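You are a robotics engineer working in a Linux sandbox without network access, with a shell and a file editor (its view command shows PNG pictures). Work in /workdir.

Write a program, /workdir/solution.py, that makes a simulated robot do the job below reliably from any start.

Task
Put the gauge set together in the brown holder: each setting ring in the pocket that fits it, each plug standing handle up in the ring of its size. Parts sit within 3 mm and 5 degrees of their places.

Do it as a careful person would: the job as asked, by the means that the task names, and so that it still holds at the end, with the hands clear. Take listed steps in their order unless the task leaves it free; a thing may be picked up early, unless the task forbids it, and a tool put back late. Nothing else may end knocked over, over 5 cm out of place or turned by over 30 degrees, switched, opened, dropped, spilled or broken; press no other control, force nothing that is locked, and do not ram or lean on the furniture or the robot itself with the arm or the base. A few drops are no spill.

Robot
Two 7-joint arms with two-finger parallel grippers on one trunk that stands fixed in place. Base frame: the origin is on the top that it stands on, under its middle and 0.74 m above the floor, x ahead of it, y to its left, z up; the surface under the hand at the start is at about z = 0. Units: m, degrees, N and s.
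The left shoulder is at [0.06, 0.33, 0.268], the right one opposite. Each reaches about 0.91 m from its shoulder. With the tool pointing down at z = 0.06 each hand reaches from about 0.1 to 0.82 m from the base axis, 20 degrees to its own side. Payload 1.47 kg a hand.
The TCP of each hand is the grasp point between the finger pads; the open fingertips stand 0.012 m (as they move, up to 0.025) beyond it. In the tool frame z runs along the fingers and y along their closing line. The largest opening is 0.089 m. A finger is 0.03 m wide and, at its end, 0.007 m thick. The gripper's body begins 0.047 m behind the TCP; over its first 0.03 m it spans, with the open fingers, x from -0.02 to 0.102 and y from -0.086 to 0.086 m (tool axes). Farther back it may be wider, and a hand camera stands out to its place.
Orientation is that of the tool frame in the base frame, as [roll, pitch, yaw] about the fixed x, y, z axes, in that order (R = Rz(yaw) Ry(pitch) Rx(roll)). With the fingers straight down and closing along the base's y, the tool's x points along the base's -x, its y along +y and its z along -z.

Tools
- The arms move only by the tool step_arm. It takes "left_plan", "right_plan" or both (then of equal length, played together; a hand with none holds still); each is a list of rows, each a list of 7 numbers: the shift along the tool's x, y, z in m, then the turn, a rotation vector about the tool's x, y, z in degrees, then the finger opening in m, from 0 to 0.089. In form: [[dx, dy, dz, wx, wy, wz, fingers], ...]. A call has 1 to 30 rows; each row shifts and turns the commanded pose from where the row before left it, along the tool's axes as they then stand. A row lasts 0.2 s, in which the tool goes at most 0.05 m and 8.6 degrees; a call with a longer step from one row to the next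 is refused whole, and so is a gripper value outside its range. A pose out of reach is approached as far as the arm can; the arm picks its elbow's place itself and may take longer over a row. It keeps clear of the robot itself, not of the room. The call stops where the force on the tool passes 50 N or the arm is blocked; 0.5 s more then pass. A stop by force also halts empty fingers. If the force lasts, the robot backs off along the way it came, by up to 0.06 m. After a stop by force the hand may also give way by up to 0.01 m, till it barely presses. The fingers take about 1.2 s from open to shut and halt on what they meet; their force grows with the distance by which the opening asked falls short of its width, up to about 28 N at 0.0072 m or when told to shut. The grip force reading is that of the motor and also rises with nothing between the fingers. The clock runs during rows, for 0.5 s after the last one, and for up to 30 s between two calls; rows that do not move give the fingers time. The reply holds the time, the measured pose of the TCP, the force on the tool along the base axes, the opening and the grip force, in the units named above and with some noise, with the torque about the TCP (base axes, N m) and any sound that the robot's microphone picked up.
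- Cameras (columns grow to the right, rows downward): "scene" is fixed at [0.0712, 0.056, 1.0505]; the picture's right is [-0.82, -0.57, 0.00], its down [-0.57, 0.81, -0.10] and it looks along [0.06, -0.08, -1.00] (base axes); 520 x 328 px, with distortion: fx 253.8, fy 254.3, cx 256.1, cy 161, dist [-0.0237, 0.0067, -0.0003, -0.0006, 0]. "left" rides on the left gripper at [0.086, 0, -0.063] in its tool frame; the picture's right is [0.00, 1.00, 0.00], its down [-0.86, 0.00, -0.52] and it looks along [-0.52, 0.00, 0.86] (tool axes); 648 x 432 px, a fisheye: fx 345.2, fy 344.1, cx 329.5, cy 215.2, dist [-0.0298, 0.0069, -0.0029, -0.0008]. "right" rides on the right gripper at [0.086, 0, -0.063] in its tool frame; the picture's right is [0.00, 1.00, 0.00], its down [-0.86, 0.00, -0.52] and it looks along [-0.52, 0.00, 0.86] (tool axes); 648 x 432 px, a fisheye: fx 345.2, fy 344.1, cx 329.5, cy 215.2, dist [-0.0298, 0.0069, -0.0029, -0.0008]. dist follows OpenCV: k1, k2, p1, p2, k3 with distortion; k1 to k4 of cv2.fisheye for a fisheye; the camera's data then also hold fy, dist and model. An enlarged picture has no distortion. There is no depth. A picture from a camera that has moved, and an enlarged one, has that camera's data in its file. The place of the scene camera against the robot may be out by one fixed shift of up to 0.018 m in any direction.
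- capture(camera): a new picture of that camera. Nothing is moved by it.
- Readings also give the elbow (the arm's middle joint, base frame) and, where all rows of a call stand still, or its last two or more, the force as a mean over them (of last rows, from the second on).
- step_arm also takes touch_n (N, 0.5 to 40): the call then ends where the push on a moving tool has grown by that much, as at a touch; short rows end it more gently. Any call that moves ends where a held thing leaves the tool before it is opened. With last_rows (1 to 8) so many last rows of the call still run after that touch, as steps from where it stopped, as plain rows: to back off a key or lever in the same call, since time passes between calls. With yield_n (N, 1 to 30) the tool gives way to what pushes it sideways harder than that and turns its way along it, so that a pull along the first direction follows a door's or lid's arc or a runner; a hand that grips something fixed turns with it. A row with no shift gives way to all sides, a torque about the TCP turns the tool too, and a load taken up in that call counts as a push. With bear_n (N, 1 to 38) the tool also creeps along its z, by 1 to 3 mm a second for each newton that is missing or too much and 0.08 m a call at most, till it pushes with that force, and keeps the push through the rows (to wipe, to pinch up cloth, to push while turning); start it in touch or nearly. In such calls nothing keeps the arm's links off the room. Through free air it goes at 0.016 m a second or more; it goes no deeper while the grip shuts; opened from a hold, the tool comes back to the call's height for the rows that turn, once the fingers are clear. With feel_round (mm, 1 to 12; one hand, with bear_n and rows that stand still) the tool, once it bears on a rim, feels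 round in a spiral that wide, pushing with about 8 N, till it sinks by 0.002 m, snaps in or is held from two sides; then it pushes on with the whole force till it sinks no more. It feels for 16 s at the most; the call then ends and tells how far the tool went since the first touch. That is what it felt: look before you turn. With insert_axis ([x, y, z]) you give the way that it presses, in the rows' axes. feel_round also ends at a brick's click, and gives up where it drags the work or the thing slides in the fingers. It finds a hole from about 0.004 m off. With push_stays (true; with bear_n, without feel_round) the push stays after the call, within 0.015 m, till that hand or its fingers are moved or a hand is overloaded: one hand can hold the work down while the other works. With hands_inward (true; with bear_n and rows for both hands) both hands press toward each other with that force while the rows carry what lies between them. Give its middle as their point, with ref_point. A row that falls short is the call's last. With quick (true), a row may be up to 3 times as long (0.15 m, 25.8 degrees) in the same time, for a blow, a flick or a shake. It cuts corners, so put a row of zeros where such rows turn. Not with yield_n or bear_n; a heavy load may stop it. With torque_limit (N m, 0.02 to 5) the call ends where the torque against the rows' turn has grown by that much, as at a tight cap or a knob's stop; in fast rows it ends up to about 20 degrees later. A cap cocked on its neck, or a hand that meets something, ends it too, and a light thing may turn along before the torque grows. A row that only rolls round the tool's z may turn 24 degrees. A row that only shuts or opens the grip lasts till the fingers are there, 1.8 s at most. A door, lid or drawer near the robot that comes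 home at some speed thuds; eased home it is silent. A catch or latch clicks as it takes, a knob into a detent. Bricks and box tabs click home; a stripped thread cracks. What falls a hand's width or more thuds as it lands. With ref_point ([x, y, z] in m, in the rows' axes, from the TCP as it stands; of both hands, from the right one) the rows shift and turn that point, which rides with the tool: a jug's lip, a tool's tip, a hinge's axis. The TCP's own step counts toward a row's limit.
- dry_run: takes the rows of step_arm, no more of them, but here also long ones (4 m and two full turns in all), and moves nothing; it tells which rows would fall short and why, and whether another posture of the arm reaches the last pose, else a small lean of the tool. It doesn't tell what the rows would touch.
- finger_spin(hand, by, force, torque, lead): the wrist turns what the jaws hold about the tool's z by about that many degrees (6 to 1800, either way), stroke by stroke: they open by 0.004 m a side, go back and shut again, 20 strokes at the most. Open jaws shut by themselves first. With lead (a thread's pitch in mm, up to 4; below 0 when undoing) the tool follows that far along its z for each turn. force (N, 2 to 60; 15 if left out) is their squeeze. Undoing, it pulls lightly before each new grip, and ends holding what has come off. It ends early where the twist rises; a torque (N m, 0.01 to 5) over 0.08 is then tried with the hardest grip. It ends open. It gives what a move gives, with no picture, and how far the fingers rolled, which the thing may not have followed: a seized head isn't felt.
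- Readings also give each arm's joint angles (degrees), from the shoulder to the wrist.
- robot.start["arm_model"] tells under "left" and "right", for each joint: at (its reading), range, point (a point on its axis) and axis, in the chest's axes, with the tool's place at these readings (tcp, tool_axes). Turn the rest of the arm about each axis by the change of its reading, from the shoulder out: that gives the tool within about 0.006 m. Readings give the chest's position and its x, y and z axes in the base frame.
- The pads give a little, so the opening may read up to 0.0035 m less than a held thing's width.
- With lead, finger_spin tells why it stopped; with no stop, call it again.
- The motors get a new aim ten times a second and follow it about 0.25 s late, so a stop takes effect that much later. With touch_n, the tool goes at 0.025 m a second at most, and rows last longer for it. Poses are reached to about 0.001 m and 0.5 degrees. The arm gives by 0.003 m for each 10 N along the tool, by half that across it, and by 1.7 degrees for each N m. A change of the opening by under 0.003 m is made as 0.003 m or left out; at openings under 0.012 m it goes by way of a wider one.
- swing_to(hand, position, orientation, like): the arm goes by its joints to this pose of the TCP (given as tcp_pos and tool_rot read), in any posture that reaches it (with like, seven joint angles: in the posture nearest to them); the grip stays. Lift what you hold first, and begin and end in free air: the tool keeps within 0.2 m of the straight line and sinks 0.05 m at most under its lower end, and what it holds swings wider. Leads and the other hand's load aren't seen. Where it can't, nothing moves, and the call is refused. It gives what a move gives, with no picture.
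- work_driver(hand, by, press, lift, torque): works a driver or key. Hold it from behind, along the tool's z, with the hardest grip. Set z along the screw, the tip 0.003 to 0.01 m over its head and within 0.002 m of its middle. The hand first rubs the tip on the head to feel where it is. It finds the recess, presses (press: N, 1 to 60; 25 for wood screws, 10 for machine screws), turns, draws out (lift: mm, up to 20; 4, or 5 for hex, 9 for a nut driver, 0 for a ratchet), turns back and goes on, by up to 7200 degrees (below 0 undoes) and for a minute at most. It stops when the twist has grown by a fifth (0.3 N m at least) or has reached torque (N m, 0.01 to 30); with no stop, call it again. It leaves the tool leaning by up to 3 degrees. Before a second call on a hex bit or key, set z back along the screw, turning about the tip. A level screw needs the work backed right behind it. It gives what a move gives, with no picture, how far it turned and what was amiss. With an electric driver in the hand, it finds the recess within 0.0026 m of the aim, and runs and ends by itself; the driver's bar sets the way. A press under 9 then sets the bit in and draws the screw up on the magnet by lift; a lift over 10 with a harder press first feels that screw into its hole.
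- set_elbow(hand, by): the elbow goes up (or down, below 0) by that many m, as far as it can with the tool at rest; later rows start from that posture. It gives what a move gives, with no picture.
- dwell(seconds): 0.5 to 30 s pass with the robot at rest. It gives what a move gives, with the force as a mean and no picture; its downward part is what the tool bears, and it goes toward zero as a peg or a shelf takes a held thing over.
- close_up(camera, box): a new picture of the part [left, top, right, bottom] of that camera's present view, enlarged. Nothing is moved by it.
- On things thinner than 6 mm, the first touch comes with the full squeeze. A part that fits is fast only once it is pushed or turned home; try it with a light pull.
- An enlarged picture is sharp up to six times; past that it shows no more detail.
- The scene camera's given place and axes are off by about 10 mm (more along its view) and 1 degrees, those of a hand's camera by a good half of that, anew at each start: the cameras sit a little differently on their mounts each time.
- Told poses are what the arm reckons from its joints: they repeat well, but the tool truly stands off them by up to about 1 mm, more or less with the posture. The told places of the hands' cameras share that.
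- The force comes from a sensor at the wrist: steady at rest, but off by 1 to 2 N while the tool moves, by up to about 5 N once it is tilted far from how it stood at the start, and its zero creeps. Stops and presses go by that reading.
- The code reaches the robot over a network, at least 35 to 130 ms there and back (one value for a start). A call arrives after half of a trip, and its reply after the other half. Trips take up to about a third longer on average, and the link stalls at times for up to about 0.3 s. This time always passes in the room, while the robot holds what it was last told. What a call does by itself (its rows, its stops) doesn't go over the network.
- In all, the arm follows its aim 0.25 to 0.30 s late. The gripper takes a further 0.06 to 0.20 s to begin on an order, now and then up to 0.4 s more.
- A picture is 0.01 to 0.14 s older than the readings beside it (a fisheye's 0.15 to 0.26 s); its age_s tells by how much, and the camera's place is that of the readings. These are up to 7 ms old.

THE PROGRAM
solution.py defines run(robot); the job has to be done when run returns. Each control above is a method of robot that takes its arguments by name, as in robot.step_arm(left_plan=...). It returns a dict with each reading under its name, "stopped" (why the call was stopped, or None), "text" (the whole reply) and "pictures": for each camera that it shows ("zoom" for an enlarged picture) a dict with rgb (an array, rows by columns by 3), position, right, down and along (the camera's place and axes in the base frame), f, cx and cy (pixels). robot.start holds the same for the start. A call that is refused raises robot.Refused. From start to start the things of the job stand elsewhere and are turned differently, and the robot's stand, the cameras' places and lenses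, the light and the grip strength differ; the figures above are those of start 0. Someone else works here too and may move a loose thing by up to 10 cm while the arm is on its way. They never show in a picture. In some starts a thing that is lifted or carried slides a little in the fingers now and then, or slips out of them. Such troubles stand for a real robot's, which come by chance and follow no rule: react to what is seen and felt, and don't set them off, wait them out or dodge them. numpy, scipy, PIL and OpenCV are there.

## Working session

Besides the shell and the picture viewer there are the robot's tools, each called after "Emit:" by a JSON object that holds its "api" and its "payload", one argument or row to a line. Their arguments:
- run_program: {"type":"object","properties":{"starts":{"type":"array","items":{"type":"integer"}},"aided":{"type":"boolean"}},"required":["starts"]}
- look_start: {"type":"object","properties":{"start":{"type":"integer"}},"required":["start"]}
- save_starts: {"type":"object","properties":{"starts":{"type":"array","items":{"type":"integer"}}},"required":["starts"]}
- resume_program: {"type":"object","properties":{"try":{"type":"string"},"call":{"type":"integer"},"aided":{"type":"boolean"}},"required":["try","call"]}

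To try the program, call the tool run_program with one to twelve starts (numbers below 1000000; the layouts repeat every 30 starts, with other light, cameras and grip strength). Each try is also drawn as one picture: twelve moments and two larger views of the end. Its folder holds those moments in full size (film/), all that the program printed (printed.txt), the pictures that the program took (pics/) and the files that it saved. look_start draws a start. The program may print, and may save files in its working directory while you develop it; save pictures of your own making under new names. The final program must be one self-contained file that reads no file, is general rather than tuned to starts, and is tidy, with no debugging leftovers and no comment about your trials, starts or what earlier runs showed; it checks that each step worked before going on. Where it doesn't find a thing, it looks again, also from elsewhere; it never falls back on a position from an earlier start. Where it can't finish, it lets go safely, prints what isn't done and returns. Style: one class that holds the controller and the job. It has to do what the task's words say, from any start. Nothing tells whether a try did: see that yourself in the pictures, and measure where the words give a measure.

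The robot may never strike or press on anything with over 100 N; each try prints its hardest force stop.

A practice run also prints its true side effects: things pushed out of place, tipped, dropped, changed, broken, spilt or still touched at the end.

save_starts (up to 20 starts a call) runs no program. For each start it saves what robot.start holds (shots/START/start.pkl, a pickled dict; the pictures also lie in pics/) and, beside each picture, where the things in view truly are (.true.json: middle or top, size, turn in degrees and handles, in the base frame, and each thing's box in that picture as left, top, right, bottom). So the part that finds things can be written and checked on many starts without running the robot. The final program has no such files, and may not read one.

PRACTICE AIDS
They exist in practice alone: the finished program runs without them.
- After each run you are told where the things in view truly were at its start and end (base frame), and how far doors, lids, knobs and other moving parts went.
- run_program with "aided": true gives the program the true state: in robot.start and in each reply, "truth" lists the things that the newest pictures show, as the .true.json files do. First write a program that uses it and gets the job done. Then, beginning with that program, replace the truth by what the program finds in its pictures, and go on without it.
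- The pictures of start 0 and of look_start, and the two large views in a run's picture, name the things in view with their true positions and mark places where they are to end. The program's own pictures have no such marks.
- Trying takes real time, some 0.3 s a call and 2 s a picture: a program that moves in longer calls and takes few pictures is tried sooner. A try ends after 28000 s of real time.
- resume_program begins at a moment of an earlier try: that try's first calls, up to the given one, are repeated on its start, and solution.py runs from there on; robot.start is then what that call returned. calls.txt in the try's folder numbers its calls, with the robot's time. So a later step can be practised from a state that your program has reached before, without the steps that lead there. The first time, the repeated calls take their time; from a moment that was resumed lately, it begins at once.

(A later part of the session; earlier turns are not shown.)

```bash
cd /workdir; cat dev/p3_job.py; cat dev/trace.py; cat dev/lib.py
```

```text
    # Finding the parts

    def part(self, kind, size):
        return next(part for part in self.parts if (part.kind, part.size) == (kind, size))

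    def is_known(self, seed):
        """Whether a seed is just a part whose place is known, as its view shows it."""
        sight = unit(seed.middle - seed.view.origin)
        return any(np.linalg.norm(np.cross(middle_of(part.kind, part.pose) - seed.view.origin, sight)) < 0.014
                   for part in self.parts if part.kind == seed.kind and part.pose is not None)

    def look_at(self, seed, others, avoid):
        """Bring a camera to a seed, from a side where no other plug is in line and away from yaws to avoid."""
        yaws = np.arange(0, 360, 20)
        sights = np.c_[np.cos(np.radians(yaws)), np.sin(np.radians(yaws)), 0 * yaws]
        costs = np.zeros(len(yaws))
        for other in others:
            offset = (other - seed.middle) * [1, 1, 0]
            if 0.02 < np.linalg.norm(offset) < 0.12:
                costs += 5 * (np.linalg.norm(np.cross(sights, offset), axis=1) < 0.028)
        for sight in avoid:
            costs += 6 * (sights @ sight > 0.7)
        upright_plug = seed.kind == "plug" and seed.axis[2] > 0.9
        for hand in HANDS[::-1] if seed.middle[1] > 0.07 else HANDS:
            self.make_way_for(hand)
            for pitch in (-18, -5) if upright_plug else (15, 0):
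                if self.aim_camera(hand, seed.middle - 0.01 * UP, 0.21, yaws, pitch, costs):
                    avoid.append(unit(self.pose(hand)[1] @ self.camera[hand].along * [1, 1, 0]))
                    return hand
        return None

    def inspect(self, seed, others, lying):
        """Pose and size of the part that a seed stands for, from close by; None if there is none."""
        avoid, evidence = [], np.zeros(len(BORES))
        for _ in range(3):
            hand = self.look_at(seed, others, avoid)
            if hand is None:
                return None
            near = [s for s in seeds_in(self.overview(hand), seed.kind, lying)
                    if np.linalg.norm(s.middle[:2] - seed.middle[:2]) < 0.035 and not self.is_known(s)]
            if not near:
                return None
            seed = max(near, key=lambda s: s.score)
            guess = pose_at(seed.kind, seed.middle, align(UP, seed.axis))
            view = self.close_up(hand, outline_of(seed.kind, SIZES[-1], guess, 0.008))
            if seed.kind == "ring":
                fit = measure_ring(view, seed.middle, SIZES, 0.006)
                if fit.share > 0.6:
                    return fit
            else:
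                fit = measure_plug(view, seed.middle, seed.axis, 0.008)
                if fit.share > 0.6:
                    evidence += plug_size_evidence(view, fit.pose)
                    fit.size = int(evidence.argmax())
                    if evidence.max() > max(0.1, 1.8 * np.sort(evidence)[-2]):
                        return fit
            if seed.score < 0.9:
                return None
        return None

    def identify(self, kind, views, lying=False):
        """Inspect what looks like a part of a kind in the views, until none is missing."""
        seeds = sorted((s for view in views for s in seeds_in(view, kind, lying)), key=lambda s: -s.score)
        seeds = [seeds[i] for i in peaks(np.array([s.middle for s in seeds]), np.array([s.score for s in seeds]),
                                         0.8, 0.025, 14)]
        others = [s.middle for s in seeds if s.kind == "plug" and s.score > 1]
        others += [middle_of("plug", p.pose) for p in self.parts if p.kind == "plug" and p.pose is not None]
        for seed in seeds:
            if all(part.pose is not None for part in self.parts if part.kind == kind):
                return
            fit = None if self.is_known(seed) else self.inspect(seed, others, lying)
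            if fit and not self.part(kind, fit.size).done:
                self.note_pose(self.part(kind, fit.size), fit.pose)

    def note_pose(self, part, pose):
        """Keep a part's pose, and take its outline out of the map of other things."""
        part.pose = pose
        inside = self.footprint(part, 0.006)
        self.terrain[inside] = np.minimum(self.terrain[inside], 0.0 if pose[0][2] < 0.004 else HOLDER_TOP)

    def survey(self):
        """Find the holder, calibrate both cameras on it, and find the parts."""
        views = []
        for attempt in range(3):
            views += self.scan("right", attempt)
            self.pockets = self.find_pockets(views)
            if self.pockets is not None:
                break
        else:
            raise RuntimeError("the holder was not found")
        self.calibrate("right", views)
        left = self.scan("left")
        self.calibrate("left", left)
        for kind in ("ring", "plug"):
            self.identify(kind, views + left)

    def search(self, part, near):
        """Look for a missing part round the place where it was last, then all over the table."""
        if near is not None:
            seed, avoid, views = Record(kind="ring", middle=np.r_[near[:2], 0.12]), [], []
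            for _ in range(2):
                hand = self.look_at(seed, [], avoid)
                views = [self.overview(hand)] if hand else []
                self.identify(part.kind, views, lying=True)
                if part.pose is not None:
                    return
        for attempt in range(3):
            for hand in HANDS:
                self.identify(part.kind, self.scan(hand, attempt), lying=True)
                if part.pose is not None:
                    return
        raise RuntimeError("it was not found")

    # Planning grasps

    def seat(self, part):
        return np.r_[self.pockets[part.size], POCKET_FLOOR]

    @staticmethod
    def grip_width(part):
        return RING_DIAMETERS[part.size] if part.kind == "ring" else HANDLE_FLATS

    def approach_width(self, part):
        return min(self.grip_width(part) + (0.022 if part.kind == "ring" else 0.03), OPEN)

    def grasp_pose(self, part, axes):
        """Where the tool takes a part at an orientation, with the fingertips clear of what it rests on."""
        tips = self.hand_points(self.grip_width(part))[:, 2].max() * axes[:, 2]
        corner = tips[2] - 0.015 * abs(axes[2, 0])
        lowest = outline_of(part.kind, part.size, part.pose)[:, 2].min()
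        if part.kind == "ring":
            middle = part.pose[0] + 0.6 * RING_HEIGHT * part.pose[1][:, 2]
            position = middle - tips
            position[2] = part.pose[0][2] + HOLDER_TOP - POCKET_FLOOR + 0.0017 - corner
        else:
            position = part.pose[0] + 0.055 * part.pose[1][:, 2] - tips + 0.015 * axes[:, 2]
            position[2] = max(position[2], max(lowest, 0.0) + 0.002 - corner)
        return position, axes

    def options_at(self, poses, points, skip, costs):
        """Options for rank(): tool poses with a hover point each, dearer the closer the hand comes to other things."""
        heights = self.heights(skip)
        maps = [ndimage.maximum_filter(heights, size) for size in (1, 3, 7)]
        options = []
        for (position, axes), cost in zip(poses, costs):
            placed = position + points @ axes.T
            crowding = [np.clip(self.overlap(m, placed).max() / 0.004, 0, 1) for m in maps]
            lift = SWING_HEIGHT - min(placed[:, 2].min(), skip.pose[0][2] if skip.pose else POCKET_FLOOR)
            hover = position + lift * UP - max(lift - 0.07, 0) * axes[:, 2] * [1, 1, 0]
            options.append(Record(pose=(position, axes), hover=hover, cost=cost + np.dot(crowding, (20, 5, 1.5))))
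        return options

    def pick_options(self, part, pitch):
        """Ways to take a part such that the tool has this pitch once the part is upright."""
        axes = part.pose[1]
        if tilt_of(axes) > 45:
            upright = align(axes[:, 2], UP)
            down = np.sign(pitch) * upright[:, 2]
            orientations, costs = [upright.T @ tool_axes(np.degrees(np.arctan2(down[1], down[0])), pitch)], [0]
        else:
            corner = np.degrees(np.arctan2(axes[1, 0], axes[0, 0])) if part.kind == "plug" else 0
            steps = np.arange(0, 360, 15)
            orientations = [tool_axes(corner + step, pitch) for step in steps]
            costs = [(0, 3, 6, 3)[step // 15 % 4] * (part.kind == "plug") for step in steps]
        poses = [self.grasp_pose(part, orientation) for orientation in orientations]
        return self.options_at(poses, self.hand_points(self.approach_width(part)), part, costs)

    def place_options(self, part, grip, foot):
        """Ways to stand a part upright on a spot, given its pose in the tool's frame."""
        level = align(tool_axes(0) @ grip[1][:, 2], UP) @ tool_axes(0)
        orientations = [turn(yaw * UP) @ level for yaw in np.radians(np.arange(0, 360, 15))]
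        poses = [(foot - axes @ grip[0], axes) for axes in orientations]
        return self.options_at(poses, self.hand_points(self.grip_width(part) + RELEASE), part, np.zeros(len(poses)))

    @staticmethod
    def seen_from(tool, pose):
        """A pose in the frame of the tool."""
        return (pose[0] - tool[0]) @ tool[1], tool[1].T @ pose[1]

    def plan_grasps(self, part):
        """Grasps of a part, best first; those from which the same hand cannot seat it come last."""
        plans = []
        lying = tilt_of(part.pose[1]) > 45
        for pitch, extra in PITCHES["lying" if lying else part.kind]:
            if plans and plans[0].cost < extra + 3:
                break
            options = self.pick_options(part, pitch)
            for hand in HANDS:
                picks = self.rank(hand, options)[:5]
                if picks:
                    grip = self.seen_from(picks[0].pose, part.pose)
                    places = self.rank(hand, self.place_options(part, grip, self.seat(part)), moving=False)
                    for pick in picks:
                        onward = [place.cost + 0.3 * np.linalg.norm(place.posture - pick.posture) for place in places]
                        pick.direct = min(onward, default=np.inf) < DETOUR_COST
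                        pick.cost += extra + min(onward + [DETOUR_COST])
                    plans = sorted(plans + picks, key=lambda plan: plan.cost)
        return plans

    # Handling a part

    def lifted(self, hand, pose, height):
        """A pose raised until the lowest point of hand and load is at a height."""
        return pose[0] + max(height + self.lowest_point(hand, pose[1]) - pose[0][2], 0) * UP, pose[1]

    def remeasure(self, hand, part):
        """Measure a part again where it is believed to be; it counts as missing if it isn't there."""
        view = self.close_up(hand, outline_of(part.kind, part.size, part.pose, 0.012))
        middle = middle_of(part.kind, part.pose)
        if part.kind == "ring":
            fit = measure_ring(view, middle, [part.size], 0.01)
        else:
            fit = measure_plug(view, middle, part.pose[1][:, 2], 0.01)
        if fit.share < 0.5:
            self.lose(part, middle)
            raise RuntimeError("it is no longer where it was")
        part.pose = fit.pose

    @staticmethod
    def lose(part, place):
        part.pose, part.last_seen, part.done = None, place, False

    def holds(self, hand):
        part = self.load[hand]
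        return part is not None and -0.004 < self.state[f"{hand}_width"] - self.grip_width(part) < 0.004

    def pick(self, part):
        """Take a part; returns the plan that was followed."""
        for plan in self.plan_grasps(part)[:8]:
            hand, axes = plan.hand, plan.pose[1]
            self.make_way_for(hand)
            above = self.lifted(hand, plan.pose, CLEAR_HEIGHT)
            if self.travel(hand, (plan.hover, axes), plan.posture) and self.in_reach(hand, above, plan.pose):
                break
        else:
            raise RuntimeError("no hand can reach it")
        self.opening[hand] = self.approach_width(part)
        self.go(hand, above)
        self.remeasure(hand, part)
        goal = self.grasp_pose(part, axes)
        self.go(hand, (np.r_[goal[0][:2], above[0][2]], axes))
        if self.move(hand, goal, step=0.005, touch_n=4):
            raise RuntimeError("the fingers met something on their way down")
        self.remeasure(hand, part)
        goal = self.grasp_pose(part, axes)
        if np.linalg.norm(goal[0] - self.pose(hand)[0]) > 0.001:
            self.go(hand, goal, step=0.005)
        self.load[hand] = part
        part.grip = self.seen_from(self.pose(hand), part.pose)
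        self.set_fingers(hand, 0.0)
        if not self.holds(hand):
            raise RuntimeError("the fingers did not close on it")
        part.pose = None
        return plan

    def measure_grip(self, hand, view):
        """Find the held part in a close view, as it may have slid or turned in the fingers."""
        part, (position, axes) = self.load[hand], view.tool
        middle = position + axes @ middle_of(part.kind, part.grip)
        spins = np.radians([0, 15, 30, 45]) if part.kind == "plug" else [0]
        guesses = [pose_at(part.kind, middle, axes @ turn([0, lean, 0]) @ part.grip[1] @ turn(spin * UP))
                   for lean in np.radians([0, -7, 7, -15, 15, -24, 24]) for spin in spins]
        fit = fit_pose(view, part.kind, part.size, guesses, HELD_SLACK, 0.01, axes)
        if fit.quality > 0.45:
            part.grip = self.seen_from(view.tool, fit.pose)
        return fit

    def held_outline(self, hand, margin):
        part, (position, axes) = self.load[hand], self.pose(hand)
        return position + outline_of(part.kind, part.size, part.grip, margin) @ axes.T

    def upright_at(self, hand, foot):
        """The tool pose nearest the present one that stands the held part upright on a spot."""
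        grip, axes = self.load[hand].grip, self.aim[hand][1]
        axes = align(axes @ grip[1][:, 2], UP) @ axes
        return foot - axes @ grip[0], axes

    def foot_height(self, hand):
        position, axes = self.pose(hand)
        return (position + axes @ self.load[hand].grip[0])[2]

    def carry(self, hand, foot):
        """Bring the held part upright over a spot."""
        part = self.load[hand]
        self.rise(hand, CLEAR_HEIGHT)
        options = self.rank(hand, self.place_options(part, part.grip, foot))
        for option in options[:6]:
            above = self.lifted(hand, option.pose, CLEAR_HEIGHT)
            similar = np.abs(option.posture - self.joints(hand)).max() < 1.5 and tilt_of(self.aim[hand][1] @ part.grip[1]) < 20
            if not (similar and self.in_reach(hand, above, option.pose)):
                if not (self.travel(hand, (option.hover, option.pose[1]), option.posture)
                        and self.in_reach(hand, above, option.pose)):
                    continue
            self.go(hand, above, step=0.03)
            return
        raise RuntimeError("the hand found no way to its place")

    def sight_seat(self, hand, part):
        """Measure the held part and the place that it goes to in one picture; returns that place."""
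        seat = self.seat(part)
        view = self.close_up(hand, np.vstack([self.held_outline(hand, 0.006),
                                              outline_of("ring", part.size, (seat, np.eye(3)), 0.004)]))
        self.measure_grip(hand, view)
        if part.kind == "ring":
            rim = self.pocket_rim(view, seat, POCKET_RADII[part.size], 0.004)
            return np.r_[rim.middle[:2], POCKET_FLOOR] if rim else seat
        fit = fit_pose(view, "ring", part.size, [(seat, np.eye(3))], LEVEL_SLACK, 0.004)
        return fit.pose[0] if fit.quality > 0.5 else seat

    def insert(self, hand, part):
        """Lower the held part into its place, feeling for the opening if it lands on the rim."""
        rim = HOLDER_TOP if part.kind == "ring" else POCKET_FLOOR + RING_HEIGHT
        home = POCKET_FLOOR + (0.003 if part.kind == "ring" else 0.006)
        for attempt in range(3):
            seat = self.sight_seat(hand, part)
            over = np.r_[seat[:2], rim + 0.01]
            self.go(hand, self.upright_at(hand, over), step=0.02)
            self.measure_grip(hand, self.close_up(hand, self.held_outline(hand, 0.01)))
            self.go(hand, self.upright_at(hand, over))
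            self.move(hand, self.upright_at(hand, seat - 0.005 * UP), step=0.002, touch_n=3)
            if self.holds(hand) and self.foot_height(hand) > home:
                down = (-self.aim[hand][1][2]).tolist()
                reply = self.robot.step_arm(**{f"{hand}_plan": self.still(hand, 5)}, bear_n=6,
                                            feel_round=4 + attempt, insert_axis=down)
                self.state, self.aim[hand] = reply, None
                self.aim[hand] = self.pose(hand)
            if not self.holds(hand):
                raise RuntimeError("it slipped out of the fingers")
            if self.foot_height(hand) <= home:
                return
            self.rise(hand, CLEAR_HEIGHT)
        raise RuntimeError("it does not go in")

    def release(self, hand):
        """Let go of the held part and draw the hand up."""
        part, (position, axes) = self.load[hand], self.pose(hand)
        self.set_fingers(hand, self.state[f"{hand}_width"] + RELEASE)
        part.pose, self.load[hand] = (position + axes @ part.grip[0], axes @ part.grip[1]), None
        self.opening[hand] = self.opening[hand]
        self.rise(hand, CLEAR_HEIGHT)

    def is_seated(self, hand, part):
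        """Whether a close view shows a part upright on the floor of its pocket."""
        seat = self.seat(part)
        view = self.close_up(hand, outline_of(part.kind, part.size, (seat, np.eye(3)), 0.01))
        spins = np.radians([0, 15, 30, 45]) if part.kind == "plug" else [0]
        fit = fit_pose(view, part.kind, part.size, [(seat, turn(spin * UP)) for spin in spins],
                       FREE_SLACK if part.kind == "ring" else UPRIGHT_SLACK, 0.005)
        offset = fit.pose[0] - seat
        return fit.share > 0.5 and np.linalg.norm(offset[:2]) < 0.004 and abs(offset[2]) < 0.005 and tilt_of(fit.pose[1]) < 3.5

    def free_spot(self, near):
        """The foot of a free place on the bare table, close to a point."""
        room = ndimage.distance_transform_edt(self.heights() == 0) * CELL
        grid = level_grid(MAP_X, MAP_Y, 0.0)
        cost = np.linalg.norm(grid[..., :2] - near[:2], axis=-1) + 10 * np.clip(0.065 - room, 0, None)
        return grid[np.unravel_index(cost.argmin(), cost.shape)]

    def set_down(self, hand):
        """Stand the held part on a free place that both hands reach, and let go of it."""
        spot = self.free_spot(np.array([0.40, 0.05 * SIDE[hand]]))
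        self.carry(hand, spot)
        self.measure_grip(hand, self.close_up(hand, self.held_outline(hand, 0.01)))
        self.go(hand, self.upright_at(hand, spot + 0.015 * UP), step=0.02)
        self.move(hand, self.upright_at(hand, spot - 0.01 * UP), step=0.002, touch_n=2)
        self.release(hand)

    def assemble(self, part):
        """One attempt to bring a part from wherever it is to its place."""
        if part.pose is None:
            self.search(part, part.last_seen)
        plan = self.pick(part)
        hand = plan.hand
        if not plan.direct:
            self.set_down(hand)
            return
        self.carry(hand, self.seat(part))
        self.insert(hand, part)
        self.release(hand)
        self.set_fingers(hand, OPEN)
        if not self.is_seated(hand, part):
            self.lose(part, self.seat(part))
            raise RuntimeError("it does not sit right")
        part.pose, part.done = (self.seat(part), part.pose[1]), True

    def recover(self):
        """After a failed step: put down what is held, or note that it is lost, and lift the hands."""
        for hand in HANDS:
            part = self.load[hand]
            if self.holds(hand):
                self.set_down(hand)
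            elif part:
                position, axes = self.pose(hand)
                self.lose(part, position + axes @ part.grip[0])
                self.load[hand] = None
                self.set_fingers(hand, self.approach_width(part))
            self.rise(hand, CLEAR_HEIGHT)

    @staticmethod
    def name(part):
        return f"the {BORES[part.size] * 1000:.0f} mm {part.kind}"

    def run(self):
        self.survey()
        for part in self.parts:
            for _ in range(5):
                if part.done or (part.kind == "plug" and not self.part("ring", part.size).done):
                    break
                try:
                    self.assemble(part)
                except RuntimeError as trouble:
                    print(f"Trouble with {self.name(part)}: {trouble}.")
                    self.recover()
        for hand in HANDS:
            self.park(hand)
        missing = [self.name(part) for part in self.parts if not part.done]
        print(f"Not in place: {', '.join(missing)}." if missing else "All rings and plugs are in place.")


def run(robot):
    GaugeSetJob(robot).run()


import pickle, time, traceback
_T=open('trace.txt','w'); _LOG={'views':[]}; _S=Record(n=0,truth=[],time=0,depth=0,job=None)
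np.set_printoptions(suppress=True,linewidth=200)
def _p(*a): print(f'{_S.n:3d} {_S.time:6.1f}','  '*_S.depth,*a,file=_T,flush=True)
def _mm(v): return np.round(np.asarray(v)*1000,1).tolist()
class Spy:
    def __init__(s,robot): s.r=robot; s.start=robot.start; s.Refused=robot.Refused
    def __getattr__(s,name):
        f=getattr(s.r,name)
        def g(**k):
            _S.n+=1
            try: r=f(**k)
            except s.Refused as e:
                _p('REFUSED',name,str(e)[:160],np.round(k.get('position',0),3),np.round(k.get('like',0))); raise
            _S.time=r.get('time',_S.time)
            if name in('capture','close_up'): _S.truth=r.get('truth') or []
            if name=='dry_run' and 'every row' not in r['text']: _p('dry',r['text'][:230].replace('\n',' '))
            if name in('step_arm','swing_to'):
                h=k.get('hand') or ('left' if 'left_plan' in k else 'right')
                opt={a:b for a,b in k.items() if a in('touch_n','feel_round')}
                snd=[l for l in r['text'].split('\n') if 'sound' in l.lower() or 'heard' in l.lower()]
                far=name=='swing_to' and np.abs(np.array(r[h+'_joint angles'])-k['like']).max()>20
                if r['stopped'] or opt or snd or far: _p(name,h,opt,_mm(r[h+'_tcp_pos']),'F',r[h+'_contact_force'],'w',r[h+'_width'],r['stopped'],snd,(np.round(k['like']),r[h+'_joint angles']) if far else '')
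            return r
        return g
def _err(kind,pose,truth):
    c=pose[0]+pose[1][:,2]*(0.009 if kind=='ring' else 0.035)
    T=[t for t in truth if kind in t['name']]
    s=f'at {_mm(pose[0])} tilt {tilt_of(pose[1]):.1f}'
    if not T: return s
    t=min(T,key=lambda t:np.linalg.norm(c-t['centre']))
    return s+f" err {_mm(c-t['centre'])} true tilt {t['tilt']} size {t['size'][:2]}"
def _fit(f): return 'None' if f is None else f'{f.kind}{f.size} q{f.quality:.2f} sh{np.round(f.shares,2)} '+_err(f.kind,f.pose,_S.truth)
def _wrap(name,before=None,after=None):
    f=getattr(GaugeSetJob,name)
    def g(self,*a,**k):
        if before: _p(name,before(self,*a,**k)); _S.depth+=1
        try: r=f(self,*a,**k)
        except RuntimeError as e:
            if before: _p('!!',e)
            raise
        finally:
            if before: _S.depth-=1
        if after: _p(name,'->',after(self,r,*a,**k))
        return r
    setattr(GaugeSetJob,name,g)
_mv=GaugeSetJob.make_view
def _make_view(self,hand,picture):
    v=_mv(self,hand,picture); v.truth=_S.truth; v.n=_S.n; v.width=self.state[f'{hand}_width']; _LOG['views'].append(v); return v
GaugeSetJob.make_view=_make_view
_mr,_mp,_pe=measure_ring,measure_plug,plug_size_evidence
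def measure_ring(v,*a,**k): f=_mr(v,*a,**k); v.fit=f; _p('measure',_fit(f)); return f
def measure_plug(v,*a,**k): f=_mp(v,*a,**k); v.fit=f; _p('measure',_fit(f)); return f
def plug_size_evidence(*a): e=_pe(*a); _p('evidence',np.round(e,2)); return e
_fp=fit_pose
def fit_pose(v,*a,**k): f=_fp(v,*a,**k); _S.last=f; return f
_wrap('calibrate',after=lambda j,r,h,v:f'{h} {_mm(j.mount[h][:3])} {np.round(np.degrees(j.mount[h][3:]),2)} {_mm(j.pockets)} {j.table.front:.3f} {j.table.right:.3f}')
_wrap('inspect',before=lambda j,s,*a:f'{s.kind} {s.score:.2f} {_mm(s.middle)} {np.round(s.axis,1)}')
_wrap('assemble',before=lambda j,p:j.name(p))
_wrap('search',before=lambda j,p,n:n)
_wrap('recover',before=lambda j,*a:'')
_wrap('set_down',before=lambda j,h:h)
_wrap('pick',after=lambda j,r,p:f"{r.hand} cost {r.cost:.1f} direct {r.direct} q {np.round(np.degrees(j.joints(r.hand)))} w {j.state[r.hand+'_width']} grip {_mm(p.grip[0])}")
def _mg(j,f,h,v):
    v.fit=f; g=j.load[h].grip
    return _fit(f)+f' grip {_mm(g[0])} axis {np.round(np.degrees(g[1][:2,2]),1)}'
_wrap('measure_grip',after=_mg)
_wrap('carry',after=lambda j,r,h,f:f'q {np.round(np.degrees(j.joints(h)))}')
_wrap('sight_seat',after=lambda j,r,h,p:f'{_mm(r-j.seat(p))}')
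_wrap('insert',after=lambda j,r,h,p:f'foot {j.foot_height(h)*1000:.1f}')
def _is(j,r,h,p): _LOG['views'][-1].fit=_S.last; return f'{r} '+_fit(_S.last)+f' off {_mm(_S.last.pose[0]-j.seat(p))}'
_wrap('is_seated',after=_is)
def run(robot):
    j=GaugeSetJob(Spy(robot)); t=time.time()
    try: j.run()
    finally:
        for v in _LOG['views']: v.features={}
        _LOG.update(mount=j.mount,pockets=j.pockets,terrain=j.terrain,table=j.table)
        pickle.dump(_LOG,open('log.pkl','wb'))
        _p('real',time.time()-t,'cpu',time.process_time())
import sys, pickle, glob, json, numpy as np, cv2, importlib
sys.path.insert(0,'/workdir')
def build(parts=('p1_head','p1b_vision','p2_motion','p3_job')):
    src=''.join(open(f'/workdir/dev/{p}.py').read() for p in parts)
    ns={'__name__':'sol'}; exec(compile(src,'sol','exec'),ns); ns.pop('__name__'); return ns
def logs(pat='009'):
    out={}
    for d in sorted(glob.glob(f'/workdir/runs/{pat}_start*')):
        try: out[int(d.split('start')[1])]=pickle.load(open(d+'/log.pkl','rb'))
        except FileNotFoundError: pass
    return dict(sorted(out.items()))
def mont(ims,cols,out):
    H=max(i.shape[0] for i in ims);W=max(i.shape[1] for i in ims)
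    ims=[cv2.copyMakeBorder(i if i.ndim==3 else cv2.cvtColor(i,cv2.COLOR_GRAY2RGB),0,H-i.shape[0],0,W-i.shape[1],0) for i in ims]
    while len(ims)%cols: ims.append(np.zeros_like(ims[0]))
    cv2.imwrite(out,np.vstack([np.hstack(ims[i:i+cols]) for i in range(0,len(ims),cols)])[...,::-1])

def draw(ns,view,fit,im=None):
    im=view.rgb.copy() if im is None else im
    marks,scale=ns['edge_marks'](view,fit.kind,fit.size,fit.pose)
    for m,c in zip(marks,((255,0,0),(255,255,0))):
        for p in m.pixels:
            if np.isfinite(p).all() and abs(p).max()<2000: cv2.circle(im,tuple(np.int32(p*16)),20 if scale>1500 else 6,c,-1,cv2.LINE_AA,4)
    return im
```

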